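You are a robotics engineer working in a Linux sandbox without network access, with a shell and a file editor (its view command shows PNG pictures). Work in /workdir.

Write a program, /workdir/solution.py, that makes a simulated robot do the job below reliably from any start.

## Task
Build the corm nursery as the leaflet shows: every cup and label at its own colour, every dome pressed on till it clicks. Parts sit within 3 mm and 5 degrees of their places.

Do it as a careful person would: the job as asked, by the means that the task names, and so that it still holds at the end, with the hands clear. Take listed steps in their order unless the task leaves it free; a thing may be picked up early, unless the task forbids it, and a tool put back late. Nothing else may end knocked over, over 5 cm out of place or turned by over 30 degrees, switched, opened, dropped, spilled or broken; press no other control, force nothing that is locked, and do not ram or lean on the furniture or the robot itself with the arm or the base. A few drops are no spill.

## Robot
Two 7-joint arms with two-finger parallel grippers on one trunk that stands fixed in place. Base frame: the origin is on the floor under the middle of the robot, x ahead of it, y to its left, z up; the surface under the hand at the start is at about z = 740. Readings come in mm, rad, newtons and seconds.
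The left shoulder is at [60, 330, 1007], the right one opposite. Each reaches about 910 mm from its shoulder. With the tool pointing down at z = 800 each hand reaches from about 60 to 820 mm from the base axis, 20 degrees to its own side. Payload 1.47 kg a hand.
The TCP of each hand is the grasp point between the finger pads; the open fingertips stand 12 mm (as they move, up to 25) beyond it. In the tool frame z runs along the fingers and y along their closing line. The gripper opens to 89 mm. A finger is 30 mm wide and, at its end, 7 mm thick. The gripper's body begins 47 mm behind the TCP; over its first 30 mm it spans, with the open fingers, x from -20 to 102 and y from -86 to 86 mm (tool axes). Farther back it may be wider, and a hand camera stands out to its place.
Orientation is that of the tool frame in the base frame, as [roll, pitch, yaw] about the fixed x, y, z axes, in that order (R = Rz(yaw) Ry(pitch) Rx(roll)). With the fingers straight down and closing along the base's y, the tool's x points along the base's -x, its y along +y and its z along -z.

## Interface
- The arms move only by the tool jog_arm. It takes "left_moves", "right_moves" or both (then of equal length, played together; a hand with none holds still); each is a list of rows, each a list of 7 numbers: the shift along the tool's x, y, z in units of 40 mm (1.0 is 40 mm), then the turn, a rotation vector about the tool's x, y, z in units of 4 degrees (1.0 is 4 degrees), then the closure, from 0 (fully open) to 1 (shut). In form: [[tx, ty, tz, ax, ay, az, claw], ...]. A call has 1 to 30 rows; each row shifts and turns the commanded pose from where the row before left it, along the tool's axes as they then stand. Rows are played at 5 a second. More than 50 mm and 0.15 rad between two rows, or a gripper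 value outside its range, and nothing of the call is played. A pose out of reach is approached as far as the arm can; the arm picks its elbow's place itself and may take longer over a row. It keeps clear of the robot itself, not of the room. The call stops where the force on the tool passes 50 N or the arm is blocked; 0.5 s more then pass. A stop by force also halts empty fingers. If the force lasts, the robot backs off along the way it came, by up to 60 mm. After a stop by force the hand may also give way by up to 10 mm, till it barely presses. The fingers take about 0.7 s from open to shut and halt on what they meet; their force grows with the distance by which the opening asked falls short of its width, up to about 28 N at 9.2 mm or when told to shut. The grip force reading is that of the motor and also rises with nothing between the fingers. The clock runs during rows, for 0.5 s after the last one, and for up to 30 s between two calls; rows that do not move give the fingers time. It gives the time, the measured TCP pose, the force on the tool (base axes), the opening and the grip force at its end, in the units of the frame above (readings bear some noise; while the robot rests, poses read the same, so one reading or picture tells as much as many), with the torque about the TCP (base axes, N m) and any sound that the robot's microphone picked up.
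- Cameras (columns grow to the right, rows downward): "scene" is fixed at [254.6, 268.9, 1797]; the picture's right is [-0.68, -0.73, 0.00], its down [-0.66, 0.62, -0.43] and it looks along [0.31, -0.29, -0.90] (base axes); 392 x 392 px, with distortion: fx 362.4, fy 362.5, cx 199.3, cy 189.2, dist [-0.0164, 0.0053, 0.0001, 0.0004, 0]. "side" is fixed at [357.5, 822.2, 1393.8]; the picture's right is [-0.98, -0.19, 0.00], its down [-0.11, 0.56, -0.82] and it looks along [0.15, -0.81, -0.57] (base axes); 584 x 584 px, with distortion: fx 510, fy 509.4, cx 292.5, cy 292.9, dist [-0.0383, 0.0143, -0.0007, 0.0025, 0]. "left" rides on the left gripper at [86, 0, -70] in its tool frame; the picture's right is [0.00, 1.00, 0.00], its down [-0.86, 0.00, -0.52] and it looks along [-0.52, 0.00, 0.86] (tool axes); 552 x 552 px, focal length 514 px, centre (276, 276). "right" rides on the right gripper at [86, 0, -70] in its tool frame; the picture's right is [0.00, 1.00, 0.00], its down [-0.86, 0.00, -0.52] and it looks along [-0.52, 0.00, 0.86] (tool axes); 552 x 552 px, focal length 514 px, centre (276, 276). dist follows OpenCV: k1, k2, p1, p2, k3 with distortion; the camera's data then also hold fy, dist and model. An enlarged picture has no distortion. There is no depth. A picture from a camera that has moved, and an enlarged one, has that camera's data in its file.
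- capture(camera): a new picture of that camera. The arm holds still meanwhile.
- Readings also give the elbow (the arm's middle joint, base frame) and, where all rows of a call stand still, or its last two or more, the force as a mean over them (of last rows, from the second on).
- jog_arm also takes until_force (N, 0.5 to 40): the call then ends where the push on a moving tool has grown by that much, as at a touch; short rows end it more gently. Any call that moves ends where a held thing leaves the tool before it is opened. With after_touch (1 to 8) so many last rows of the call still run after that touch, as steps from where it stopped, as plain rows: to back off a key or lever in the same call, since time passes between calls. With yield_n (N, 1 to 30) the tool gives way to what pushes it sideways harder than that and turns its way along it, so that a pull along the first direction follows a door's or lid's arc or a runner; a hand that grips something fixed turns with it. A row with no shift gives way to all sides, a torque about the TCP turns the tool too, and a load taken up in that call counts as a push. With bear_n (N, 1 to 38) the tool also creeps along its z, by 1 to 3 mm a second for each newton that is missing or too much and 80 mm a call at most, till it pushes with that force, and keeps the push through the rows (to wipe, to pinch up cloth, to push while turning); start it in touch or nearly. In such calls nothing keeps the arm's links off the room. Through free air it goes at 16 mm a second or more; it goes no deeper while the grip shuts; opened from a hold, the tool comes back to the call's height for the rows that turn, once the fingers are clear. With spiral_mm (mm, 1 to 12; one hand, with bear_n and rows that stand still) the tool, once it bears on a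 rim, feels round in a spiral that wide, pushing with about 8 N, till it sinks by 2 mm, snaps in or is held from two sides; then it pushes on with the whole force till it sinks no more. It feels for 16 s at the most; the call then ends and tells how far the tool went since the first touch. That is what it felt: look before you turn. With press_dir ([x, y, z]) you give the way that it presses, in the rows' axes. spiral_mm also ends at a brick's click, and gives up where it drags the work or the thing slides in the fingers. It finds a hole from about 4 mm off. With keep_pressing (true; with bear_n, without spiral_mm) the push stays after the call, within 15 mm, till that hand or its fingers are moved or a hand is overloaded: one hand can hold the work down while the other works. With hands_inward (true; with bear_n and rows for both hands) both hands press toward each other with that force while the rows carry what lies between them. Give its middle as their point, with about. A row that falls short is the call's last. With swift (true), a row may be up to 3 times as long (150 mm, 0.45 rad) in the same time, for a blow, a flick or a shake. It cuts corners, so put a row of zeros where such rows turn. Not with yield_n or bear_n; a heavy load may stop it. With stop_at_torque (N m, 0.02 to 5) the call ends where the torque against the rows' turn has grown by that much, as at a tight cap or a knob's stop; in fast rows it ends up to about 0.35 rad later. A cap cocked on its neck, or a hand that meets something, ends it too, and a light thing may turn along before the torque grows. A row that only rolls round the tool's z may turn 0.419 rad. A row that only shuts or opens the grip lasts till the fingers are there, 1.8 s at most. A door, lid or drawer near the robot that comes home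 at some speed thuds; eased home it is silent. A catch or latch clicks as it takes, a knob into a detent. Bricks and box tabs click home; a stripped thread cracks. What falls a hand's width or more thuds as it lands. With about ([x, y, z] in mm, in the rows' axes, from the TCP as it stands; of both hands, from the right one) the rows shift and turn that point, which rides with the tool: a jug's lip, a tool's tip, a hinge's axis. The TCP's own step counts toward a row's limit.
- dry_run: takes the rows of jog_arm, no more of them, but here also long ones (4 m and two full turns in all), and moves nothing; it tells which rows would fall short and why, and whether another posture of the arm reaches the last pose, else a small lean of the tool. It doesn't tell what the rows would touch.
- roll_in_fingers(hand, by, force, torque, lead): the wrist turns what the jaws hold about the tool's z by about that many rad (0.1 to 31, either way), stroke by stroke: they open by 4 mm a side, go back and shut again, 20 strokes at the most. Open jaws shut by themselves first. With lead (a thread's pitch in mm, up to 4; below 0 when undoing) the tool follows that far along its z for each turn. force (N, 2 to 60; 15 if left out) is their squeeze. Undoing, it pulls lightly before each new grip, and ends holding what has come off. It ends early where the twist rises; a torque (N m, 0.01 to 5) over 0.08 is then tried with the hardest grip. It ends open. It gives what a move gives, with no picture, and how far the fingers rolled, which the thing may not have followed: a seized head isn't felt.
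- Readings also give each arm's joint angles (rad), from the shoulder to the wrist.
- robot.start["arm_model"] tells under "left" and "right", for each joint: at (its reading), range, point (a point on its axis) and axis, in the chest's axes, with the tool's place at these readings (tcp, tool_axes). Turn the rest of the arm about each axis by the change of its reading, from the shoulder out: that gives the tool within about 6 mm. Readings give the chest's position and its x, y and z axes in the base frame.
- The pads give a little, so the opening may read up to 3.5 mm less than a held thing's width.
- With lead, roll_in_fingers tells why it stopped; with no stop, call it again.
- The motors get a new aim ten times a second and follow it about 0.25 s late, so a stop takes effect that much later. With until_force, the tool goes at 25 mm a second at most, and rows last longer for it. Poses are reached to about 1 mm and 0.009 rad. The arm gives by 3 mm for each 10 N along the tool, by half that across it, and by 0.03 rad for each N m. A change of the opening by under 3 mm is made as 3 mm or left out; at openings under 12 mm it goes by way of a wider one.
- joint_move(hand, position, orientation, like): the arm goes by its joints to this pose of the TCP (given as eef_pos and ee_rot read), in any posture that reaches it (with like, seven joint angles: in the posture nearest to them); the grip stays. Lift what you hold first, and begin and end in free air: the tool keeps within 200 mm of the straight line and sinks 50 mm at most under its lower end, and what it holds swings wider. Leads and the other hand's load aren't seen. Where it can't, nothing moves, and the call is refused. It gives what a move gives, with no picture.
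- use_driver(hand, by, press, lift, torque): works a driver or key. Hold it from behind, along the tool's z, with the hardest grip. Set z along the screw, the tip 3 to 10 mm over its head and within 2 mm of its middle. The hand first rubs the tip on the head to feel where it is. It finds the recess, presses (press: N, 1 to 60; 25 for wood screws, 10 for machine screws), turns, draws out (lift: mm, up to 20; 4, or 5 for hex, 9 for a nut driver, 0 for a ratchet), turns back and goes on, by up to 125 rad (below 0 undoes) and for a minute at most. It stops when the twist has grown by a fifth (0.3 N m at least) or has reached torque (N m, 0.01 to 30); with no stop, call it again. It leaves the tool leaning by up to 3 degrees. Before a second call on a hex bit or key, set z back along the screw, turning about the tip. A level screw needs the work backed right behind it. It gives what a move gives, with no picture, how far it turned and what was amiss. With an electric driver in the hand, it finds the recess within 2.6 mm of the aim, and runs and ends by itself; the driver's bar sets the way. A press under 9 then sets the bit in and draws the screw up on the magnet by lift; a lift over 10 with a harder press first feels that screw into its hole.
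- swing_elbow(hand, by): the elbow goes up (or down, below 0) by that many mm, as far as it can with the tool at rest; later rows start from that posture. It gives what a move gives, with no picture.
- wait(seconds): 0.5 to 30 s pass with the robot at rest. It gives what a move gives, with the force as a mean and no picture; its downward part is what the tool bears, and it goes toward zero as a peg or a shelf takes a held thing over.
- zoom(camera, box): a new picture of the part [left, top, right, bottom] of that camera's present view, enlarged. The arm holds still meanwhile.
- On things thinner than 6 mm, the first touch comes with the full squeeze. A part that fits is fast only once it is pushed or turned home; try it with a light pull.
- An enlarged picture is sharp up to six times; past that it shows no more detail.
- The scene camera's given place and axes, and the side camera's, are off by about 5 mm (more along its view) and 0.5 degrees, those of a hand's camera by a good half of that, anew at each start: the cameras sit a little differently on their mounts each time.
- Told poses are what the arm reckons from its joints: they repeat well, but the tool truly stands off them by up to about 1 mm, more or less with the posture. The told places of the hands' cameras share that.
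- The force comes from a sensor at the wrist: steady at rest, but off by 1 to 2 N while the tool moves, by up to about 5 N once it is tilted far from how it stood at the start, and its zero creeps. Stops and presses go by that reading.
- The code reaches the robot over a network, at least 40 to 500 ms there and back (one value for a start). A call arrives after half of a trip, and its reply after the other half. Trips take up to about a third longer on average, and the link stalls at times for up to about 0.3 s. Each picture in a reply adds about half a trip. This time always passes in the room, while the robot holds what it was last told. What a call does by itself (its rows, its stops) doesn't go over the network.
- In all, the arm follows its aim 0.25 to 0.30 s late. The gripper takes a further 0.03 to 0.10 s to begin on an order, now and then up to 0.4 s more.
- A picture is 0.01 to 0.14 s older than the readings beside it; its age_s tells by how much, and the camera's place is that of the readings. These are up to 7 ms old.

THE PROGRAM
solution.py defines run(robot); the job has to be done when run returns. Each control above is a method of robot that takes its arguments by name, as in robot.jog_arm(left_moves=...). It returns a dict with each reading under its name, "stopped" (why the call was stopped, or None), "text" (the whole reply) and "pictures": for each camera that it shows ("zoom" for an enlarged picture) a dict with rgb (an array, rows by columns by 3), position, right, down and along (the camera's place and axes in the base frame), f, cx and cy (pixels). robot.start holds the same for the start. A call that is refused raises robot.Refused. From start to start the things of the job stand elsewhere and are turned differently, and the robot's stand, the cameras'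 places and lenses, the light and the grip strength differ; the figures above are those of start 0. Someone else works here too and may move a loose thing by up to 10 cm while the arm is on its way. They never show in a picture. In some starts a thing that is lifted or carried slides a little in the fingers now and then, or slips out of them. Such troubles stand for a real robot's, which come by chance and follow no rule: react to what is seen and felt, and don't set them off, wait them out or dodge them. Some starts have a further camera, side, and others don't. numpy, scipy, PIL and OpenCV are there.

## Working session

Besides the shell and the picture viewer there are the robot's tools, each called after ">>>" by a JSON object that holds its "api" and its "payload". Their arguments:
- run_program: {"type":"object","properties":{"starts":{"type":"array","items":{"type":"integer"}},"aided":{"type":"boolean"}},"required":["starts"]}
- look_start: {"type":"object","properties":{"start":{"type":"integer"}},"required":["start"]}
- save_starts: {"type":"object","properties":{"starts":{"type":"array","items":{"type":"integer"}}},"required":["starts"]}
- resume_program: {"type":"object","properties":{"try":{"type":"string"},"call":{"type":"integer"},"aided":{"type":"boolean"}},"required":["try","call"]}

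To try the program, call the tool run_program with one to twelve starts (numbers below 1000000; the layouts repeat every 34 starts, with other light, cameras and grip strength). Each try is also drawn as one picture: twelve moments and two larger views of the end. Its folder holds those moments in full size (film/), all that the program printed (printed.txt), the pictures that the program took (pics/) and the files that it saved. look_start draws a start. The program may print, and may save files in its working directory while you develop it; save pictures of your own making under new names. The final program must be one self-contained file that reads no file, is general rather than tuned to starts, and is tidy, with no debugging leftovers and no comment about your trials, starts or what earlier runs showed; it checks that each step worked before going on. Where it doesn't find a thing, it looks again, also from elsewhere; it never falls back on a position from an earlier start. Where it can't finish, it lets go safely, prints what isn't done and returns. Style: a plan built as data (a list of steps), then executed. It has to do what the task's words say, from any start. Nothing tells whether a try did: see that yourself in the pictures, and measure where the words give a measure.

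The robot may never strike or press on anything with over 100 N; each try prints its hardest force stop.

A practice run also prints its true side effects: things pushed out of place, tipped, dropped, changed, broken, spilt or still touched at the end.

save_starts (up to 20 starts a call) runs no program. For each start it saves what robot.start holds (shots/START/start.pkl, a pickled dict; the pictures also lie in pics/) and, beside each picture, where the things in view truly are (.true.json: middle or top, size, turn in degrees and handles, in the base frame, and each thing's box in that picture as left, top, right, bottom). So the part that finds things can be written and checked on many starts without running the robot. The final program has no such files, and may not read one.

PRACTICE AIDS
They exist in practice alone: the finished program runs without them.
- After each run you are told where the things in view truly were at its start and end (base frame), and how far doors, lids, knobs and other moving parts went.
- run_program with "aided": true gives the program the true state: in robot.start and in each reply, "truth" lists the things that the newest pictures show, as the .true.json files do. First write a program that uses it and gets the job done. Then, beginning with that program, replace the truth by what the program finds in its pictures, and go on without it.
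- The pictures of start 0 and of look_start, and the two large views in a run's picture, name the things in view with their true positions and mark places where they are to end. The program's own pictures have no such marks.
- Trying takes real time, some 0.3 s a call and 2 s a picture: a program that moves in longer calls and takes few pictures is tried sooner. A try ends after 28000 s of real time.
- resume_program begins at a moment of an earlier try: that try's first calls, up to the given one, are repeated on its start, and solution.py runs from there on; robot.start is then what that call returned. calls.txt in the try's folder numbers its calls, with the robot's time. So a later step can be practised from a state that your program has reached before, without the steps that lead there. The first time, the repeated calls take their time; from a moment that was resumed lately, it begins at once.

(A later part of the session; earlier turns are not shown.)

```bash
cd /workdir && cat src/f_room.py; sed -n 1,330p src/g_job.py
```

```text
# ---------------------------------------------------------------- room for the hand


@dataclass(frozen=True)
class Hold:
    """How a part is held."""
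    width: float         # between the pads
    low: float           # of the fingertips' lowest corner, over the part's foot
    sides: tuple         # of the part on which the camera may be
    release: float       # by which the fingers open to let it go
    centre: float = 0.0  # of the grip, along the part's x
    gap: float = 18.0    # by which the fingers are open as they come down
    aside: float = 0.0   # by which the pads are off the part's middle

    def pose(self, side, tilt):
        """The tool's pose in the part's frame."""
        axes, slant = tool_axes(side, tilt), np.sin(np.radians(tilt))
        tips = vec(self.centre, 0, self.low) + turn(UP, side) @ vec(9 * slant + self.aside, 0, 15 * abs(slant))
        return Pose(tips - tip_depth(self.width) * axes[:, 2], axes)


ALL_ROUND = tuple(range(0, 360, 10))
FITTING_HOLDS = {
    "leg": Hold(16, 13, ALL_ROUND, 14),
    "deck": Hold(20, 8, (90, 270), 16, HANDLE),
    "cup": Hold(50, 29.5, ALL_ROUND, 8),
    "dome": Hold(16, 44, ALL_ROUND, 18),
    CAPPED: Hold(16, CUP_STEP + 44, ALL_ROUND, 18),
    "label": Hold(3, 58, (0, 180), 14),
}
RIGHTING_HOLDS = {
    "leg": [Hold(16, low, ALL_ROUND, 14) for low in (3, 11)],
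    "cup": [Hold(50, low, ALL_ROUND, 14) for low in (20, 28)],
    "dome": [Hold(50, low, ALL_ROUND, 14) for low in (-4, 3, 12)],
    CAPPED: [Hold(50, low, ALL_ROUND, 14) for low in (24, 36)] + [FITTING_HOLDS[CAPPED]],
    "label": [Hold(44, low, (90, 270), 10) for low in (42, 50, 58)] + [Hold(3, 50, (0, 180), 14)],
}
PRESSING_GAP = 4.0  # between the fingertips and a dome's knob before they press
PRESSING_HOLDS = {tilt: Hold(0, KNOB_TOP + PRESSING_GAP, ALL_ROUND, 0, aside=11.0 * bool(tilt)) for tilt in (0, 8, 14, 20, 26)}
# For a kind of part and a width between the pads: the stretch of the part's axis on which it is that wide.
GRIP_STRETCH = {("leg", 16): (6, 25), ("cup", 50): (31, 37), ("dome", 50): (6, 21), ("label", 44): (56, 72),
                ("label", 3): (56, 72), (CAPPED, 50): (31, 62), (CAPPED, 16): (87, 94)}
FITTING_TILTS, RIGHTING_TILTS = (0, 8, 14, 20, 26, 32, 40), tuple(range(-60, 181, 10))
DECK_EDGES = ((123, 0, 0), (-123, 0, 180), (-95, 58, 90), (-95, -58, -90))  # x, y and the way off the deck
HAND_GAP = 22  # kept between the two hands
TIPPING_LEAN = {"leg": 10, "deck": 10, "cup": 20, "dome": 25, CAPPED: 14}


def shifting_holds(part):
    """Holds, each with its tilts and its extra cost, for a part that is only to be moved or stood up."""
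    if part.lean > 45 and part.kind in RIGHTING_HOLDS:
        return [(replace(hold, gap=gap), RIGHTING_TILTS, cost)
                for hold in RIGHTING_HOLDS[part.kind] for gap, cost in ((18, 0), (8, 3))]
    return [(replace(FITTING_HOLDS[part.kind], gap=gap, aside=aside), (-20, -10, *FITTING_TILTS), cost)
            for gap, aside, cost in ((18, 0, 0), (8, 0, 3), (8, -9, 5), (8, 9, 5))]


def hand_points(*openings, fineness=1):
    """Points on the hand's skin in the tool's frame, with the fingers at each of the openings."""
    boxes = [((-25, -50, -60), (25, 50, -47), 17), ((-40, -50, -150), (40, 50, -75), 25),
             ((75, -15, -98), (108, 15, -65), 15), ((-57, -20, -118), (-40, 20, -80), 20),
             ((-55, -55, -260), (55, 55, -150), 37)]
    for opening in openings:
        y, tip = opening / 2, tip_depth(opening)
        finger = [((-15, y, tip - 40), (15, y + 7, tip), 8), ((-10, y + 7, tip - 38), (10, y + 14, tip - 9), 10),
                  ((-10, y + 7, tip - 52), (10, y + 19, tip - 38), 14), ((-8, y + 19, tip - 66), (8, y + 30, tip - 53), 16),
                  ((-8, y + 30, tip - 85), (8, y + 42, tip - 66), 19)]
        boxes += finger + [((a[0], -b[1], a[2]), (b[0], -a[1], b[2]), gap) for a, b, gap in finger]
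    return np.vstack([box_points(low, high, gap / fineness) for low, high, gap in boxes])


class Relief:
    """A map of heights, to tell how far points lie under them."""

    def __init__(self, heights):
        self.maps = {0: heights.astype(np.float32)}

    @classmethod
    def of_things(cls, things):
        heights = np.full(MAP_SHAPE, TABLE)
        for thing in things:
            for cloud in corners(thing):
                cells = np.round(16 * (cloud[:, 1::-1] - MAP_CORNER[::-1]) / MAP_CELL).astype(np.int32)
                inside = cv2.fillConvexPoly(np.zeros(MAP_SHAPE, np.uint8), cv2.convexHull(cells), 1, shift=4) > 0
                heights[inside] = np.maximum(heights[inside], cloud[:, 2].max())
        return cls(heights)

    @classmethod
    def of_clutter(cls, cells):
        """Unknown things are taken to be the taller the wider they are."""
        inward = MAP_CELL * cv2.distanceTransform(cells, cv2.DIST_L2, 3)
        return cls(TABLE + np.minimum(np.minimum(8 * inward, 60 + 2 * inward), 260))

    @classmethod
    def of_shut_hand(cls, tool):
        heights, points = np.zeros(MAP_SHAPE), tool.point(hand_points(0, fineness=3))
        np.maximum.at(heights, map_cells(points), points[:, 2])
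        return cls(heights)

    def widened(self, margin):
        if margin not in self.maps:
            self.maps[margin] = cv2.dilate(self.maps[0], (np.hypot(*stencil(margin)) <= margin + 0.5).astype(np.uint8))
        return self.maps[margin]

    def overlap(self, points, margin):
        """How far the points must rise to clear all that lies within the margin of them."""
        return float((self.widened(margin)[map_cells(points)] - points[:, 2]).max())


def crowding(points, post):
    """The cost of having a hand's points so near the room that the other hand takes."""
    if post.overlap(points, HAND_GAP) > -8.0:
        return np.inf
    return np.clip(post.overlap(points, 2 * HAND_GAP) + 40, 0, 80) / 12


def pose_cost(arm, pose, points, relief, clutter):
    """How awkward it is to bring the hand straight down to this pose; infinite where it can't be done."""
    points = pose.point(points)
    if pose.lean < 100 or relief.overlap(points, 0) > -1.0:
        return np.inf
    strain = max(arm.strain(pose), arm.strain(pose.moved(UP * 90), 6.0))
    if strain == np.inf:
        return np.inf
    tight = sum(cost * (relief.overlap(points, margin) > -1.0) for margin, cost in ((2, 20), (4, 6), (8, 2), (14, 0.7)))
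    crowded = sum(cost * np.clip(clutter.overlap(points, margin) / 20, 0, 3) for margin, cost in ((0, 10), (12, 3), (26, 1)))
    crowded += crowding(points, arm.mate.post) if arm.mate.post else 0.0
    snagged = sum(20 * (apart(pose, bad) < reach and np.trace(pose.axes.T @ bad.axes) > 2.5)
                  for poses, reach in ((arm.snags, 30), (arm.shortfalls, 120)) for bad in poses)
    return tight + crowded + snagged + strain + (wrap(pose.yaw) / 120) ** 2


def steadying_poses(deck):
    """Poses that bring the shut fingertips onto a free part of the deck's edge, with the hand leaning away from it."""
    for (x, y, outward), aside, lean, side in product(DECK_EDGES, range(-60, 61, 20), (30, 40, 50, 60), (-90, 90)):
        frame = turn(UP, deck.yaw + outward + aside) @ turn((0, 1, 0), lean)
        yield Pose(deck.point((x, y, DECK_PLATE)) + frame @ vec(-7, 0, tip_depth(0)), frame @ tool_axes(side, 0))


def bite(pose, thing, hold):
    """How far within the pads' rim the fingers take a lying part's axis."""
    x, _, z = pose.local(thing.point(np.outer(np.linspace(*GRIP_STRETCH[thing.kind, hold.width], 9), UP))).T
    return np.minimum(15 - np.abs(x), tip_depth(hold.width) - z).max() + 4.0 * (thing.kind == "label" and hold.width > 6)


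def best_grip(arm, thing, hold, tilt, gap, relief, clutter):
    """The cost and the tool's pose, in the thing's frame, of the best way to have the hand on it at this tilt."""
    points, best = hand_points(hold.width, hold.width + gap), (np.inf, None)
    for side in hold.sides:
        pose, cost = thing.carry(hold.pose(side, tilt)), 0.0
        if abs(pose.axes[2, 1]) > 0.6:
            continue
        if thing.lean > 45 and thing.kind in RIGHTING_HOLDS:
            pose = pose.moved(UP * max(relief.overlap(pose.point(points), 0) + 1.2, 0.0))
            depth = bite(pose, thing, hold)
            cost = max(8 - depth, 0) if depth > 3 else np.inf
        cost += pose_cost(arm, pose, points, relief, clutter) + 10 * abs(pose.axes[2, 1])
        if cost < best[0]:
            best = cost, thing.relate(pose)
    return best


# ---------------------------------------------------------------- the plan

DECK_FOOT = BASE_FLOOR + LEG_SHOULDER
CUP_FOOT = DECK_FOOT + DECK_PLATE - CUP_FLANGE
DOME_FOOT = CUP_FOOT + CUP_STEP


@dataclass(frozen=True)
class Seating:
    """How a kind of part goes into its seat."""
    entry: float   # how far over the seat it first meets the nursery
    slack: float   # how much too high the hand may end, as the part may have slid in the fingers
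    pushes: tuple  # in N, tried one after the other


SEATING = {"leg": Seating(14, 4.5, (10, 12, 15)), "deck": Seating(9, 2.5, (8, 12, 15)), "cup": Seating(27, 6, (5, 8)),
           "dome": Seating(8, 4.5, (5, 8)), CAPPED: Seating(27, 6, (5, 8)), "label": Seating(22, 9, (6, 10))}


@dataclass(frozen=True)
class Step:
    """One entry of the plan; a part's seat is given in the frame of the nursery's base."""
    name: str
    action: str
    kind: str = None
    seat: tuple = None
    colour: str = None


def build_plan():
    rings = [(f"{colour} cup {n}", colour, x, y) for colour, row in RINGS.items() for n, (x, y) in enumerate(row, 1)]
    return [
        Step("measure the cameras and find the parts", "prepare"),
        *[Step(f"leg {n} on its peg", "fit", "leg", (x, y, BASE_FLOOR)) for n, (x, y) in enumerate(PEGS, 1)],
        Step("deck on the legs", "fit", "deck", (0, 0, DECK_FOOT)),
        *[Step(f"{cup} in its ring", "fit", "cup", (x, y, CUP_FOOT), colour) for cup, colour, x, y in rings],
        *[Step(f"dome on {cup}", "fit", "dome", (x, y, DOME_FOOT)) for cup, _, x, y in rings],
        *[Step(f"dome on {cup} pressed till it clicks", "press_home", None, (x, y, DOME_FOOT)) for cup, _, x, y in rings],
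        Step("no dome loose", "press_loose"),
        *[Step(f"{colour} label in its socket", "fit", "label", (x, y, DECK_FOOT + DECK_PLATE), colour)
          for colour, (x, y) in SOCKETS.items()],
        Step("look over the finished nursery", "sign_off"),
    ]


# ---------------------------------------------------------------- the table, and getting about over it

SURVEY_SPOTS = ((470, 330, 21), (720, 330, 30), (710, 50, 30), (470, 50, 21))
SURVEY_HEIGHT, FREE_AIR = 1250.0, 1020.0
CLOSE_UPS = ((-75, 12), (0, 36), (75, 12), (0, 0))


class Table:
    """Knows what stands where, and moves the arms between the things."""

    def __init__(self, robot, plan):
        self.plan, self.done, self.heard, self.clicked = plan, [], Counter(), set()
        self.arms = [Arm(robot, side, self.heard) for side in ("left", "right")]
        self.arms[0].mate, self.arms[1].mate = self.arms[::-1]
        self.views, self.backdrops, self.tints = [], None, {}
        self.base, self.stand, self.loose = None, None, []
        self.doubted, self.last_mishap = None, Pose(np.zeros(3))
        self.clutter = Relief(np.full(MAP_SHAPE, TABLE))

    def seat(self, step):
        return self.base.carry(Thing(vec(*step.seat), kind=step.kind, colour=step.colour))

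    def fitted(self, but=None):
        return [self.seat(step) for step in self.done if step.kind and step.seat != but]

    def things(self, but=None):
        return [thing for thing in (self.base, self.stand, *self.loose, *self.fitted()) if thing not in (None, but)]

    def neighbours(self, part):
        return [thing for thing in self.things(but=part) if apart(thing, part) < 130 or thing.kind == "deck"]

    def wanted(self):
        return Counter((step.kind, step.colour) for step in self.plan if step.kind and step not in self.done)

    def park(self, arm):
        if not arm.post and np.linalg.norm(arm.tool.place - arm.rest.place) > 20:
            self.travel(arm, arm.rest)

    def use(self, arm, helped=False):
        """Frees the arm and takes the other out of the way; if helped, the other may go on steadying the deck."""
        for helper in self.arms:
            if helper.post and (helper is arm or not helped):
                self.park(helper.mate)
                helper.post, helper.claw = None, 1.0
                helper.ease_off()
                helper.move(helper.aim.moved(UP * 70))
        for other in self.arms:
            if other is not arm:
                self.park(other)

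    def swing(self, arm, goal):
        """Lifts the hand into free air and brings it over the goal by the joints, which unwinds the arm."""
        level = max(FREE_AIR, arm.aim.place[2] + self.rise_needed(arm, [arm.aim], 40) + 70)
        over = arm.within_reach(goal.moved(UP * max(FREE_AIR - goal.place[2], 0)))
        for stop in (arm.aim.moved(UP * max(level - arm.aim.place[2], 0)), arm.rest):
            try:
                arm.move(stop)
            except Trouble:
                if self.rise_needed(arm, [arm.tool], 40) > -55:
                    raise
            if arm.take_posture(over) or arm.take_posture(arm.rest):
                return
        arm.stuck = False

    def rise_needed(self, arm, poses, margin):
        """How far the poses must rise for the hand and its load to pass over everything."""
        points = np.vstack([hand_points(arm.opening, FULL_OPENING * (1 - arm.claw)), *([arm.held.skin] if arm.held else [])])
        points = np.vstack([pose.point(points) for pose in poses])
        return max(Relief.of_things(self.things()).overlap(points, margin), self.clutter.overlap(points, 0) - margin,
                   arm.mate.post.overlap(points, HAND_GAP) if arm.mate.post else -np.inf)

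    def travel(self, arm, goal):
        """Goes up, across and down to the goal; the hand is held upright where it can't cross tilted."""
        if arm.wound_up or not arm.held and max(arm.aim.place[2], goal.place[2]) > FREE_AIR + 50:
            self.swing(arm, goal)
        start = arm.aim
        stops = [pose.moved(UP * (min(start.place[2], goal.place[2]) - pose.place[2])) for pose in (start, goal)]
        if not all(arm.reaches(pose.moved(UP * 60), 0.0) for pose in arm.path(*stops)):
            stops[1:1] = [arm.within_reach(Pose(pose.place, tool_axes(pose.yaw, 0))) for pose in stops if pose.lean < 150]
        route = [pose for pair in zip(stops, stops[1:]) for pose in arm.path(*pair, step=12.0)]
        level = stops[0].place[2] + max(self.rise_needed(arm, [stops[0], *route], 22) + 18, 0)
        arm.move(*[pose.moved(UP * max(level - pose.place[2], 0)) for pose in (start, *stops[1:-1], goal)], goal)

    def hover(self, arm, pose, least):
        """Travels to where the hand stands clear above the pose, and takes a picture there."""
        self.travel(arm, arm.within_reach(pose.moved(UP * max(least, self.rise_needed(arm, [pose], 22) + 14))))
        view = arm.look()
        sort_colours(view, self.tints[arm])
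        return view

    def back_off(self, arm):
        lift = max(self.rise_needed(arm, [arm.tool], 10) + 14, 35)
        arm.move(arm.aim.moved(UP * (arm.tool.place[2] + lift - arm.aim.place[2])))

    def close_ups(self, point, distance, arm=None):
        """Pictures of the point from several sides."""
        arm = arm or self.arms[int(point[1] < 0)]
        self.use(arm)
        arm.claw, views = 0.0, []
        for side, tilt in CLOSE_UPS:
            poses = (aimed_at(point, distance, arm.bearing(point) + side * 0.97 ** abs(n), tilt + 3 * n)
                     for n in sorted(range(-10, 20), key=abs))
            views += [self.hover(arm, pose, 0) for pose in [pose for pose in poses if arm.strain(pose) < 3][:1]]
        if len(views) < 2:
            raise Trouble("the camera can't be brought over the place")
        return views

    def scan(self):
        """Takes pictures of the whole table from above."""
        self.views = []
        for arm in self.arms:
            self.use(arm)
            arm.claw, views = 0.0, []
            for x, y, tilt in SURVEY_SPOTS:
                self.travel(arm, aimed_at(vec(x, arm.sign * y, SURVEY_HEIGHT), 0, 0, tilt))
                views.append(arm.look())
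            self.tints[arm] = wood_tint(views)
            for view in views:
                sort_colours(view, self.tints[arm])
            self.views += views

    def measure_mounts(self):
        wood, _, purple, grey = mosaic(self.views, TABLE + DECK_PLATE)
        deck, count = find_deck(wood, purple, grey), len(SURVEY_SPOTS)
        for arm, views in ((self.arms[1], self.views[count:]), (self.arms[0], self.views[:count])):
            arm.mount_error = measure_mount(self.close_ups(deck.place, 290, arm), deck)
            for view in views:
                view.set_mount(arm.mount_error)

    def find_nursery(self):
        """Finds the base, by the deck once that is on."""
        if self.wanted()["deck", None]:
            wood, green, _, _ = mosaic(self.views, TABLE + BASE_FLOOR)
            base = confirm(self.views, find_green_plate("base", wood, green), 5, 3)
            turned = self.base and abs(wrap(base.yaw - self.base.yaw)) > 90
            return replace(base, axes=turn(UP, 180 * bool(turned)) @ base.axes)
        wood, _, purple, grey = mosaic(self.views, TABLE + DECK_FOOT + DECK_PLATE)
        on_deck = [self.base.relate(part) for part in self.fitted() if part.kind in ("cup", "label")]
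        decks = [confirm(self.views, replace(guess.moved(UP * DECK_FOOT), kind="deck"), 8, 3,
                         others=[guess.carry(part) for part in on_deck])
                 for guess in (self.base, find_deck(wood, purple, grey))]
        return replace(max(decks, key=lambda deck: deck.match).moved(-UP * DECK_FOOT), kind="base")

    def take_stock(self):
        """Finds the nursery and all that stands upright on the table in the pictures of the last scan."""
        views, wanted, base = self.views, self.wanted(), self.find_nursery()
        wood, green, purple, grey = mosaic(views, TABLE + BASE_FLOOR)
        stand = confirm(views, find_green_plate("stand", wood, green), 2, 4)
        if min(base.match, stand.match) < 0.25:
            raise Trouble("the nursery's base or the labels' stand wasn't found")
        self.base, self.stand, self.loose = base, stand, []
        if wanted["deck", None]:
            self.loose += [deck for deck in [confirm(views, find_deck(wood, purple, grey), 6, 3)] if deck.match > 0.7]
        if not (self.clicked and any(kind == "cup" for kind, _ in wanted)):
            self.loose += find_round_parts(views, wanted, self.things())
        self.loose += find_labels(views, self.stand, [colour for colour in SOCKETS if wanted["label", colour]])
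        if self.doubted:
            self.loose = [part for part in self.loose if part.sort != self.doubted.sort or apart(part, self.doubted) > 6]
        self.backdrops = self.backdrops or [find_backdrop(view, self.things()) for view in views]
        self.clutter = Relief.of_clutter(find_clutter(views, self.things()))

    def hints(self, views, backdrops, kind, colour):
        """Where the patch of a part that isn't accounted for may be, likeliest first."""
        things = self.things()
        if kind == "deck":
            layers = [(height, *mosaic(views, TABLE + height)) for height in (4, 16, 28, 40)]
            decks = [find_deck(wood, purple, grey).moved(UP * height) for height, wood, _, purple, grey in layers]
            return sorted(decks, key=lambda deck: -deck.match)[:1]
        evidence = [patch_evidence(view, things, kind, colour) * (1 - mask)[..., None] for view, mask in zip(views, backdrops)]
        relief = Relief.of_things(things)
        floor, ceiling = np.minimum(relief.widened(0), TABLE + DECK_FOOT + DECK_PLATE), relief.widened(30) + 60
        hints = [Thing(place, kind=kind, colour=colour, match=mark)
                 for mark, place in find_patches(views, evidence, kind, floor, ceiling)]
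        return sorted(hints, key=lambda hint: -hint.match * (1 + (apart(hint, self.last_mishap) < 160)))

    def missing(self):
        """The sorts of the parts that are wanted but haven't been found."""
        return list(self.wanted() - Counter(sort for part in self.loose for sort in part.made_of))

    def search(self, kind, colour):
        """Looks closely, from several sides, wherever a missing part may lie, and then at the seats in which it may stick."""
        forms = [kind, CAPPED] if kind == "cup" and self.clicked else [kind]
        seats = [self.seat(step).moved(UP * PATCH[kind][0]) for step in self.plan
                 if (step.kind, step.colour) == (kind, colour) and step not in self.done]
        for hint in self.hints(self.views, self.backdrops, kind, colour)[:4] + seats[:2]:
            views = self.close_ups(hint.place, 320 if kind == "deck" else 230)
            nearer = [near for near in self.hints(views, [1 - view.free for view in views], kind, colour)
                      if apart(near, hint) < 40]
            part = max((find_pose(views, replace((nearer or [hint])[0], kind=form), self.neighbours(hint))
                        for form in forms), key=lambda fit: fit.match)
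            known = any(old.kind in forms and coincide(old, part) for old in self.things())
            if part.match > 0.48 and not known and (kind, part.colour) in self.missing():
                self.loose.append(part)
                self.clutter = Relief.of_clutter(find_clutter(self.views, self.things()))
                return
        raise Trouble(f"a {kind} wasn't found")

    def seated(self, views, step):
        """The step's part as it best fits the pictures of its seat."""
        seat = self.seat(step)
        others = [thing for thing in (self.base, *self.fitted(but=step.seat)) if apart(thing, seat) < 160]
        return settle(views, sweep(views, seat, (2, 2, 0, 0, 0, 0), others), (2, 2, 2, 3, 3, 0), others)

    def holds(self, views, step):
        """Whether the pictures show the step's part in its seat."""
        fit = self.seated(views, step)
        alike = step.kind != "dome" or max(likeness(view, fit) for view in views) > 0.3
        return alike and fit.match > 0.4 and np.linalg.norm(fit.place - self.seat(step).place) < 3.0 and fit.lean < 4.0

    def measure_nursery(self, views, others=()):
        """Finds the nursery again, close to where it was."""
        fitted = self.fitted()
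        deck = next((part for part in fitted if part.kind == "deck"), None)
        guess = deck or replace(self.base, kind="frame" if len(fitted) == len(PEGS) else "base")
        hiding = [replace(part, kind="dull dome") if part.kind == "dome" else part
                  for part in fitted if part is not deck and guess.kind != "frame"]
        fit = locate(views, guess, 6, 2 if deck or len(views) > 1 else 0, [*others, *hiding])
        if fit.match < 0.42:
            raise Trouble("the nursery isn't where it was")
        base = fit.carry(guess.relate(self.base))
        self.base = replace(base, place=vec(*base.place[:2], TABLE), axes=turn(UP, base.yaw))

    def adopt(self, views):
        """Ticks off the cups, domes and labels that are missed on the table, but have come to rest in their seats."""
        for step in self.plan:
            if step.kind in ("cup", "dome", "label") and step not in self.done and (step.kind, step.colour) in self.missing():
                seat, forms = self.seat(step), (CAPPED, "cup") if step.kind == "cup" else (step.kind,)
                if (any(self.holds(views, replace(step, kind=form)) for form in forms)
                        and step.colour in (None, colour_of(views, seat, self.neighbours(seat)))):
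                    self.done.append(step)

    def inspect(self):
        """Squares the list of the steps done with what sits in the seats, and gives those that have come undone."""
        has_deck = not self.wanted()["deck", None]
        steps = [step for step in self.done if step.kind and (step.kind == "leg") != has_deck]
        if not steps:
            return []
        views = self.close_ups(self.base.place + UP * DECK_FOOT, 330)
        self.measure_nursery(views)
        for step in sorted(steps, key=self.plan.index, reverse=True):
            covered = step.kind == "cup" and any(top.kind == "dome" and top.seat[:2] == step.seat[:2] for top in self.done)
            if not (covered or self.holds(views, step)
                    or self.holds(self.close_ups(self.seat(step).place + UP * 30, 220), step)):
                self.done.remove(step)
        if has_deck:
            self.adopt(views)
        return [step for step in steps if step not in self.done]

    def find_all(self):
        """Accounts for every part, in the pictures of the last scan or in closer ones."""
        self.take_stock()
        self.inspect()
        while self.missing():
            self.search(*self.missing()[0])


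# ---------------------------------------------------------------- handling the parts

TRIES, DETOURS, DETOUR_COST, DRAG_LENGTH = 8, 2, 45.0, 48.0
STEADYING_PUSH, CLICKING_PUSHES = 4.0, (8, 14, 18, 22, 27, 32)  # N


@dataclass
class Way:
    """Which arm takes which part, and the tool's pose in the frame of the part and of its seat."""
    cost: float
    arm: Arm
    part: Thing
    hold: Hold
    pick: Pose
    put: Pose = None


class Builder(Table):
    """Does the steps of the plan."""

    def ways(self, part, hold, tilts):
        relief = Relief.of_things(self.things(but=part))
        for arm, tilt in product(self.arms, tilts):
            if arm.mate.post and arm.sign * (arm.mate.tool.place[1] - part.place[1]) > 0:
                continue
            cost, pick = best_grip(arm, part, hold, tilt, hold.gap, relief, self.clutter)
            if pick:
```

```bash
cd /workdir && sed -n 331,800p src/g_job.py
```

```text
                cost += 3 * len(arm.shortfalls) + 15 * bool(arm.post) - arm.sign * part.place[1] / 1000
                yield tilt, Way(cost, arm, part, hold, pick)

    def candidates(self, step):
        """The loose parts that suit the step; of those that have strayed, the nearest comes before all others."""
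        parts = [part for part in self.loose if part.sort == (step.kind, step.colour)]
        return sorted((part for part in parts if part.stray), key=lambda part: apart(part, self.seat(step)))[:1] or parts

    def best_slot(self, arm, label, hold, tilt):
        """The cost, the grip and the place in the stand's frame of the best free slot for the label."""
        relief, labels = Relief.of_things(self.things(but=label)), [part for part in self.loose if part.kind == "label"]
        slots = [Thing(vec(*slot), kind="label", colour=label.colour) for slot in STAND_SLOTS]
        return min(((*best_grip(arm, self.stand.carry(slot), hold, tilt, hold.release, relief, self.clutter), slot)
                    for slot in slots if all(apart(self.stand.carry(slot), other) > 10 for other in labels)),
                   key=lambda option: option[0], default=(np.inf, None, None))

    def righting_cost(self, way, tilt):
        """How hard it will be to stand up a part that is held at this tilt."""
        if way.part.kind == "label":
            return min(self.best_slot(way.arm, way.part, way.hold, tilt)[0], 30)
        most = TIPPING_LEAN[way.part.kind]
        tool = Pose(np.zeros(3), tool_axes(0, tilt - np.clip(tilt, -most, most)))
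        foot = tool.carry(way.part.carry(way.pick).relate(way.part)).lowest
        grounded = tool.point(hand_points(way.hold.width))[:, 2].min() < foot + 1.0
        return 30.0 if grounded or tool.lean < 112 else (tilt / 60) ** 2

    def choose_way(self, step):
        """The best way of a part to its seat or, failing that, to a better place on the table."""
        parts, seat, hold = self.candidates(step), self.seat(step), FITTING_HOLDS[step.kind]
        relief = Relief.of_things(self.things(but=parts[0] if len(parts) == 1 else None))
        puts = {(arm, tilt): best_grip(arm, seat, hold, tilt, hold.release, relief, self.clutter)
                for arm in self.arms for tilt in FITTING_TILTS}
        ways = [replace(way, cost=way.cost + puts[way.arm, tilt][0] + tilt / 12, put=puts[way.arm, tilt][1])
                for part in parts if part.lean < 45 or part.kind == "label"
                for tilt, way in self.ways(part, hold, FITTING_TILTS)]
        if min((way.cost for way in ways), default=np.inf) > DETOUR_COST:
            ways += [replace(way, cost=way.cost + DETOUR_COST + extra + self.righting_cost(way, tilt))
                     for part in parts for other, tilts, extra in shifting_holds(part)
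                     for tilt, way in self.ways(part, other, tilts)]
        return min((way for way in ways if way.cost < np.inf), key=lambda way: way.cost, default=None)

    def look_closely(self, view, part):
        fit = locate([view], part, 8, 4 * (part.kind in ("deck", "label") or part.lean > 45), self.neighbours(part))
        if fit.match < (0.7 if part.kind == "deck" else 0.4) or not (part.stray or likeness(view, fit) > 0.3):
            raise Trouble(f"the {part.kind} isn't where it was")
        return fit

    def pick(self, way):
        arm, hold, kind = way.arm, way.hold, way.part.kind
        self.use(arm, helped=True)
        arm.claw, self.doubted = 0.0, way.part
        part = self.look_closely(self.hover(arm, way.part.carry(way.pick), 45), way.part)
        pose = part.carry(way.pick)
        arm.claw = 1 - (hold.width + hold.gap) / FULL_OPENING
        height = arm.aim.place[2] - pose.place[2]
        arm.move(pose.moved(UP * height))
        grazing = Relief.of_things(self.things(but=way.part)).overlap(pose.point(hand_points(hold.width)), 0) > -2.0
        touched = arm.lower(height - 8 * grazing, 5.0, 5.0) or grazing and arm.lower(14, 1.5, 3.0)
        if touched and arm.tool.place[2] - pose.place[2] > 3.0:
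            raise Trouble(f"the hand met something on its way to the {kind}")
        arm.set_opening(0)
        if not arm.grips(hold.width):
            raise Trouble(f"the fingers didn't close on the {kind}")
        self.loose.remove(way.part)
        held = arm.tool.relate(part)
        arm.held = held.moved((0, -held.point((hold.centre, 0, hold.low))[1], 0))
        arm.hold, arm.origin, self.doubted = hold, part, None

    def measure_load(self, view, arm, jolted=False):
        """Finds how the part sits in the fingers; it may have slid. A label seen edge on shows only its height well."""
        if not arm.grips(arm.hold.width):
            raise Trouble(f"the {arm.held.kind} slipped out of the fingers")
        load, frame, pivot = arm.load, arm.tool.axes, arm.tool.point((0, 0, tip_depth(arm.hold.width) - 7))
        if load.kind == "label" and arm.hold.width < 6 and not jolted:
            load = rough = sweep([view], load.moved(-3 * UP), (0, 0, 5, 0, 0, 0), step=0.7)
        else:
            rough = sweep([view], load, (9, 0, 9, 0, 12, 0), frame=frame, pivot=pivot)
        play = (2, 0.5, 2, 0.7, 1.5, 1.0 * (load.kind == "deck"))
        kept, slid = (settle([view], guess, play, frame=frame, pivot=pivot) for guess in (load, rough))
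        arm.held = arm.tool.relate(slid if slid.match > kept.match + 0.12 else kept)

    def measure_seat(self, view, step, load):
        """The step's seat as it shows in a picture taken over it."""
        if step.kind != "deck":
            self.measure_nursery([view], [load])
        seat = self.seat(step)
        if step.kind == "leg":
            peg = locate([view], replace(seat, kind="peg"), 3, 0, [load])
            return seat.moved((peg.place - seat.place) * (peg.match > 0.4))
        if step.kind == "dome":
            cup = Thing(seat.place - UP * CUP_STEP, kind="cup")
            deck = next(part for part in self.fitted() if part.kind == "deck")
            return seat.moved(settle([view], cup, (1, 1, 0, 0, 0, 0), [load, deck]).place - cup.place)
        return seat

    def insert(self, arm, seat):
        """Brings the held part down into the seat; tells whether it got as deep as it should."""
        spin = arm.load.yaw - seat.yaw
        spin = spin if arm.hold.sides is ALL_ROUND else 180 * round(spin / 180)
        goal = replace(seat, axes=turn(UP, spin) @ seat.axes).carry(arm.held.inverse())
        seating, height = SEATING[seat.kind], arm.aim.place[2] - goal.place[2]
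        arm.move(goal.moved(UP * height))
        if arm.lower(height - seating.entry - 6, 5.0, 5.0):
            return False
        arm.move(goal.moved(UP * (seating.entry + 6) + (goal.place - arm.tool.place) * (0.6, 0.6, 0)))
        if not arm.lower(seating.entry + 13, 2.0, 4.0):
            return False
        for push in seating.pushes:
            if not arm.grips(arm.hold.width):
                return False
            arm.press(push, 10)
            short = arm.tool.place[2] - goal.place[2]
            if short < 2.0:
                break
        if self.clicked:
            arm.lean(1.5)
        return short < seating.slack

    def let_go(self, arm):
        """Opens the fingers and lifts the hand off the part, which is given back as it then stands."""
        part, arm.held = arm.load, None
        arm.set_opening(arm.hold.width + arm.hold.release)
        return part

    def put(self, arm, pose, measure_seat):
        """Carries the held part to the pose and brings it home in the seat that measure_seat finds there."""
        kind = arm.held.kind
        for attempt in range(3):
            view = self.hover(arm, pose.drawn_back(22 * (kind != "deck")), SEATING[kind].entry + 12)
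            self.measure_load(view, arm, jolted=attempt > 0)
            if self.insert(arm, measure_seat(view)):
                return self.let_go(arm)
            self.back_off(arm)
        raise Trouble(f"the {kind} doesn't go home")

    def resting_attitudes(self, arm):
        """Attitudes of the tool, each with its cost, that stand its load up or leave it as it lay."""
        options = [(arm.origin.axes @ arm.held.axes.T, 20)]
        if arm.held.kind in TIPPING_LEAN:
            most = TIPPING_LEAN[arm.held.kind]
            leans = (0, most / 2, most) if abs(arm.held_tilt) > 30 else (0,)
            options = options * bool(arm.origin.lean > 45) + [
                (tool_axes(0, arm.held_tilt - np.sign(arm.held_tilt) * lean), 6 * lean / most) for lean in leans]
        return options

    def next_grip(self, arm):
        """The arm and the tilt with which the held part is best stood up, should it be left lying."""
        if arm.held.kind != "label":
            return arm, 55
        options = product(self.arms, (-60, -50, -40, -30, -20, 60, 70))
        return min(options, key=lambda option: self.best_slot(option[0], arm.held, RIGHTING_HOLDS["label"][1], option[1])[0]
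                   + 60 / abs(option[1]))

    def free_places(self, arm, near):
        """Poses of the tool that leave its load on a bare part of the table, best first."""
        relief, found, (taker, tilt) = Relief.of_things(self.things()), [], self.next_grip(arm)
        points = hand_points(arm.hold.width, arm.hold.width + arm.hold.release)
        spots = [vec(x, y, TABLE) for x in range(320, 801, 20) for y in range(-480, 481, 20)]
        spots = sorted([vec(*near.place[:2], TABLE), *spots], key=lambda spot: np.linalg.norm(spot - near.place))
        for (axes, extra), spin in product(self.resting_attitudes(arm), range(0, 360, 20)):
            pose = Pose(np.zeros(3), turn(UP, spin + arm.tool.yaw - heading(axes[:, 0])) @ axes)
            load, margin = pose.carry(arm.held), 8 if arm.held.kind == "deck" else 26
            foot = vec(*load.place[:2], max(min(load.lowest, pose.point(points)[:, 2].min() - 1.2), load.lowest - 4.0))
            pose, cloud = pose.moved(-foot), load.skin - foot + UP
            bare = (spot for spot in spots if max(ground.overlap(cloud + spot, margin) for ground in (relief, self.clutter)) < 0)
            for spot in islice((spot for spot in bare if arm.reaches(pose.moved(spot))), 12):
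                cost = pose_cost(arm, pose.moved(spot), points, relief, self.clutter) + np.linalg.norm(spot - near.place) / 80
                if load.lean > 45:
                    regrip = Pose(vec(*(spot + pose.place)[:2], TABLE + 34),
                                  tool_axes(heading(np.sign(tilt) * load.axes[:, 2]), tilt - 90 * np.sign(tilt)))
                    cost += min(pose_cost(taker, regrip, points, relief, self.clutter), 60)
                found.append((cost + extra + abs(wrap(spin)) / 120, pose.moved(spot)))
        return [pose for cost, pose in sorted(found, key=lambda pair: pair[0]) if cost < np.inf]

    def return_label(self, arm):
        """Puts the held label into a free slot of the stand, if the hand gets to one."""
        _, grip, slot = self.best_slot(arm, arm.held, arm.hold, arm.held_tilt)
        if grip is None:
            return None

        def measure_slot(view):
            labels = [part for part in self.loose if part.kind == "label"]
            self.stand = locate([view], self.stand, 5, 3, [arm.load, *labels])
            return self.stand.carry(slot)
        self.put(arm, self.stand.carry(slot).carry(grip), measure_slot)
        return self.stand.carry(slot)

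    def stand_on_table(self, arm, near):
        """Leaves the held part on a bare place, upright if the arm can turn it so."""
        places = self.free_places(arm, near)
        while places:
            meant = places[0].carry(arm.held)
            self.measure_load(self.hover(arm, places[0], 25), arm)
            pose = meant.moved(UP * (arm.load.place[2] - meant.place[2])).carry(arm.held.inverse())
            if arm.reaches(pose):
                arm.move(pose)
            if arm.lower(arm.load.lowest - TABLE + 8, 3.0, 3.0) and arm.load.lowest < TABLE + 8:
                part = self.let_go(arm)
                upright = replace(part, place=vec(*part.place[:2], TABLE), axes=turn(UP, part.yaw), stray=False)
                return upright if part.lean < 45 else part
            self.back_off(arm)
            places = [other for other in places if apart(other, places[0]) > 70]
        raise Trouble(f"there is no room to set the {arm.held.kind} down")

    def set_down(self, arm, near):
        """Stands the held part on the table, or a label in the stand."""
        part = arm.held.kind == "label" and self.return_label(arm) or self.stand_on_table(arm, near)
        self.loose.append(part)
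        self.back_off(arm)
        if part.stray:
            raise Trouble(f"the {part.kind} had to be laid down another way round")

    def drag(self, part):
        """Rolls a lying part into the open under the tips of the shut fingers."""
        relief, skin, options = Relief.of_things(self.things(but=part)), part.skin, []
        top = skin[skin[:, 2] > skin[:, 2].max() - 1.5].mean(0)
        for yaw in heading(part.axes[:, 2]) + np.arange(0, 360, 30):
            way = turn(UP, yaw)[:, 0]
            crowding = sum(max(ground.overlap(skin + length * way, margin), 0) for ground in (relief, self.clutter)
                           for length in (15, 25, 35) for margin in (0, 6, 12))
            for arm, side, tilt in product(self.arms, (yaw, yaw + 180), (0, 15, 30)):
                axes = tool_axes(side, tilt)
                pose = Pose(top - 12 * way - tip_depth(0) * axes[:, 2] + UP * 15 * np.sin(np.radians(tilt)), axes)
                cost = sum(pose_cost(arm, end, hand_points(0), relief, self.clutter)
                           for end in (pose.moved(UP * 2), pose.moved(UP * 2 + DRAG_LENGTH * way)))
                options.append((cost + crowding + tilt + 60 * abs(way @ part.axes[:, 2]), arm, pose, way))
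        cost, arm, pose, way = min(options, key=lambda option: option[0])
        if cost < np.inf:
            self.use(arm)
            arm.claw = 1.0
            self.travel(arm, pose.moved(UP * 20))
            if arm.lower(28, 2.0, 2.5):
                arm.press(4, 20, DRAG_LENGTH * way)
            self.back_off(arm)

    def steps_like(self, step):
        """The step, and those still open that do the same at other seats."""
        return [step] + [other for other in self.plan if (other.action, other.kind) == (step.action, step.kind)
                         and other is not step and other not in self.done]

    def best_post(self, helper, step):
        """Where the helper can hold the deck and leaves the other hand most room for this step and its like."""
        deck = next(part for part in self.fitted() if part.kind == "deck")
        relief, seats, options = Relief.of_things(self.things()), [], []
        holds = {tilt: FITTING_HOLDS[step.kind] if step.kind else PRESSING_HOLDS[tilt] for tilt in (0, 14, 26)}
        fingers, fist = hand_points(holds[0].width, holds[0].width + holds[0].release), hand_points(0)
        for seat in map(self.seat, self.steps_like(step)):
            poses = [seat.carry(hold.pose(side, tilt)) for tilt, hold in holds.items() for side in hold.sides]
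            grips = [(pose_cost(helper.mate, pose, fingers, relief, self.clutter) + (180 - pose.lean) / 12,
                      pose.point(fingers)) for pose in poses]
            seats.append(sorted(grips, key=lambda grip: grip[0])[:60:1 + len(grips) // 50])
        for pose in steadying_poses(deck):
            own_side = -helper.sign * pose.axes[1, 2]
            cost = pose_cost(helper, pose.moved(UP * 3), fist, relief, self.clutter) - 2 * own_side
            if own_side > 0.15 and cost < 12:
                post = Relief.of_shut_hand(pose)
                costs = [min(own + crowding(points, post) for own, points in grips) for grips in seats]
                options.append((cost + costs[0] / 4 + min(max(costs), 30), pose))
        cost, pose = min(options, key=lambda option: option[0], default=(np.inf, None))
        return pose if cost < np.inf else None

    def steady(self, helper, step):
        """Holds the deck down with the helper's fingertips, if there is room; a hand that held it so far stays till then."""
        pose = self.best_post(helper, step)
        if pose is None:
            return
        self.use(helper, helped=True)
        helper.claw = 1.0
        self.travel(helper, pose.moved(UP * 30))
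        if helper.lower(25, 2.5, 3.0):
            raise Trouble("the hand met something on its way to the deck")
        helper.press(STEADYING_PUSH, 10, keep_pressing=True)
        if abs(helper.tool.place[2] - pose.place[2]) > 4.0:
            raise Trouble("the hand didn't come to rest on the deck")
        helper.post = Relief.of_shut_hand(helper.tool)

    def pressing_pose(self, arm, step):
        """The cost and the tool's pose, in the seat's frame, of the best way to have the fingertips over a dome's knob."""
        relief, seat, options = Relief.of_things(self.things()), self.seat(step), []
        for tilt, hold in PRESSING_HOLDS.items():
            cost, pose = best_grip(arm, seat, hold, tilt, 0, relief, self.clutter)
            options.append((cost + tilt / 3, pose))
        return min(options, key=lambda option: option[0])

    def choose_presser(self, step):
        """The arm that presses a dome, and its pose; the other one is brought to steady the deck."""
        def effort(arm):
            return not arm.mate.post, sum(min(self.pressing_pose(arm, other)[0], 50) for other in self.steps_like(step))

        for arm in sorted(self.arms, key=effort):
            if not arm.mate.post:
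                self.steady(arm.mate, step)
            if pose := self.pressing_pose(arm, step)[1]:
                return arm, pose
        raise Trouble("no hand gets to the dome's knob")

    def reopen(self, action, seat=None):
        """Takes the steps with this action, at one seat or at all, off the list of those done."""
        self.done = [step for step in self.done if step.action != action or seat not in (None, step.seat)]

    def tick_off(self, step, clicked):
        """Notes that the step's part is in its seat, and what that means for the dome's click there."""
        top = (*step.seat[:2], DOME_FOOT)
        if step.kind == "dome":
            self.reopen("press_home", top)
            (self.clicked.add if clicked else self.clicked.discard)(top)
        if step.kind == CAPPED:
            self.clicked.add(top)
            self.done += [other for other in self.plan if other.seat in (step.seat, top) and other not in self.done]
        else:
            self.done.append(step)

    def empty_hands(self):
        """Sets down whatever is still held and lifts the hands clear."""
        for arm in (arm for arm in self.arms if not arm.post):
            if arm.held and arm.grips(arm.hold.width):
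                self.set_down(arm, arm.origin)
            elif arm.claw > 0:
                arm.held = None
                arm.set_opening(max(arm.opening, 0) + 8)
                self.swing(arm, arm.rest)
            arm.claw = 0.0

    # ---- the actions of the plan

    def prepare(self, step):
        for arm in self.arms:
            self.swing(arm, arm.rest)
        self.scan()
        self.measure_mounts()
        self.find_all()

    def open_way(self, step):
        """A way of a part straight to its seat; if there is none, the part is first stood up or moved."""
        for _ in range(DETOURS + 1):
            way, part = self.choose_way(step), self.candidates(step)[0]
            if not (way and way.put) and any(arm.post for arm in self.arms):
                self.use(None)
                way = self.choose_way(step)
            if way is None:
                if part.lean > 45:
                    self.drag(part)
                break
            if way.put:
                return way
            self.pick(way)
            self.set_down(way.arm, way.part if way.part.stray else self.seat(step))
        raise Trouble(f"no hand gets both to a {step.kind} and to its seat")

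    def fit(self, step):
        """Takes a part to its seat and checks that it shows there."""
        if step.kind == "cup" and any(part.sort == (CAPPED, step.colour) for part in self.loose):
            step = replace(step, kind=CAPPED)
        way = self.open_way(step)
        if self.clicked and not way.arm.mate.post:
            self.steady(way.arm.mate, step)
            way = self.open_way(step)
        arm = way.arm
        if step.kind == "deck":
            self.measure_nursery(self.close_ups(self.base.place + UP * DECK_FOOT, 300, arm))
        self.pick(way)
        clicks = self.heard["snap"]
        part = self.put(arm, self.seat(step).carry(way.put), lambda view: self.measure_seat(view, step, arm.load))
        if step.kind == "deck" and abs(wrap(part.yaw - self.base.yaw)) > 90:
            self.base = replace(self.base, axes=turn(UP, 180) @ self.base.axes)
        self.tick_off(step, self.heard["snap"] > clicks)
        self.back_off(arm)
        arm.claw = 0.0
        view = self.hover(arm, replace(arm.tool, place=vec(*arm.tool.place[:2], self.seat(step).carry(way.put).place[2])), 45)
        if not self.holds([view], step):
            raise Trouble(f"the {step.kind} doesn't show in its seat")

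    def press_home(self, step):
        """Presses a dome's knob with the shut fingertips, harder and harder till it clicks."""
        arm, pose = self.choose_presser(step)
        self.use(arm, helped=True)
        arm.claw = 1.0
        view = self.hover(arm, self.seat(step).carry(pose).drawn_back(5 + 1.2 * (180 - pose.lean)), 40)
        self.measure_nursery([view])
        if not self.holds([view], replace(step, kind="dome")):
            raise Trouble("the dome doesn't show on its cup")
        pose, clicks = self.seat(step).carry(pose), self.heard["snap"]
        arm.move(pose.moved(UP * (arm.aim.place[2] - pose.place[2])), pose.moved(UP * 4))
        touched = arm.lower(PRESSING_GAP + 12, 1.0, 3.0) and arm.tool.place[2] < pose.place[2] + 1.0
        for push in CLICKING_PUSHES if touched else ():
            arm.lean(push)
            if self.heard["snap"] > clicks:
                self.clicked.add(step.seat)
                break
        arm.ease_off()
        self.back_off(arm)
        if not touched or step.seat not in self.clicked:
            self.reopen("fit", step.seat)
            raise Trouble("the dome didn't click")

    def press_loose(self, step):
        """Presses the domes again, the highest first, as long as one that was heard to pop hasn't clicked anew."""
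        presses = [other for other in self.plan if other.action == "press_home"]

        def all_fast():
            return self.heard["snap"] - self.heard["pop"] >= len(presses)

        if all_fast():
            return
        views = self.close_ups(self.base.place + UP * DECK_FOOT, 330)
        for press in sorted(presses, key=lambda press: -self.seated(views, replace(press, kind="dome")).place[2]):
            if not all_fast():
                self.press_home(press)

    def sign_off(self, step):
        undone = self.inspect()
        if undone:
            raise Trouble("not in place: " + ", ".join(step.name for step in undone))
        self.use(None)

    def execute(self, refusal):
        """Works through the plan; after any trouble it takes stock anew and goes on from the first open step."""
        troubles, lost = Counter(), False
        while step := next((step for step in self.plan if step not in self.done), None):
            pops = self.heard["pop"]
            try:
                if lost:
                    self.empty_hands()
                    if step.action != "prepare":
                        self.scan()
                        self.find_all()
                    lost = False
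                else:
                    getattr(self, step.action)(step)
                    self.done += [step] * (step not in self.done)
                if self.heard["pop"] > pops:
                    raise Trouble("a dome was heard to come loose")
            except (Trouble, refusal) as trouble:
                print(f"{step.name}: {trouble}")
                arm = max(self.arms, key=lambda arm: (not arm.post, apart(arm.tool, arm.rest)))
                arm.snags.append(arm.tool)
                self.last_mishap = arm.tool
                self.reopen("press_loose")
                troubles[step], lost = troubles[step] + 1, True
                if troubles[step] >= TRIES:
                    self.done = [other for other in self.done if other is not step]
                    return

    def release(self, arm):
        """Lowers a part that couldn't be set down in a better place till it rests on something, and lets go."""
        if arm.held:
            arm.lower(arm.load.lowest - TABLE + 8, 3.0, 3.0)
            self.let_go(arm)
            self.back_off(arm)

    def stand_down(self, refusal):
        """Leaves the hands empty and clear, as far as that can be done."""
        for action, *arguments in ((self.empty_hands,), *[(self.release, arm) for arm in self.arms], (self.use, None)):
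            try:
                action(*arguments)
            except (Trouble, refusal) as trouble:
                print(f"while clearing the hands: {trouble}")


def run(robot):
    plan = build_plan()
    builder = Builder(robot, plan)
    builder.execute(robot.Refused)
    builder.stand_down(robot.Refused)
    open_steps = [step.name for step in plan if step not in builder.done]
    print("Not done: " + "; ".join(open_steps) if open_steps else "The nursery is built.")
```

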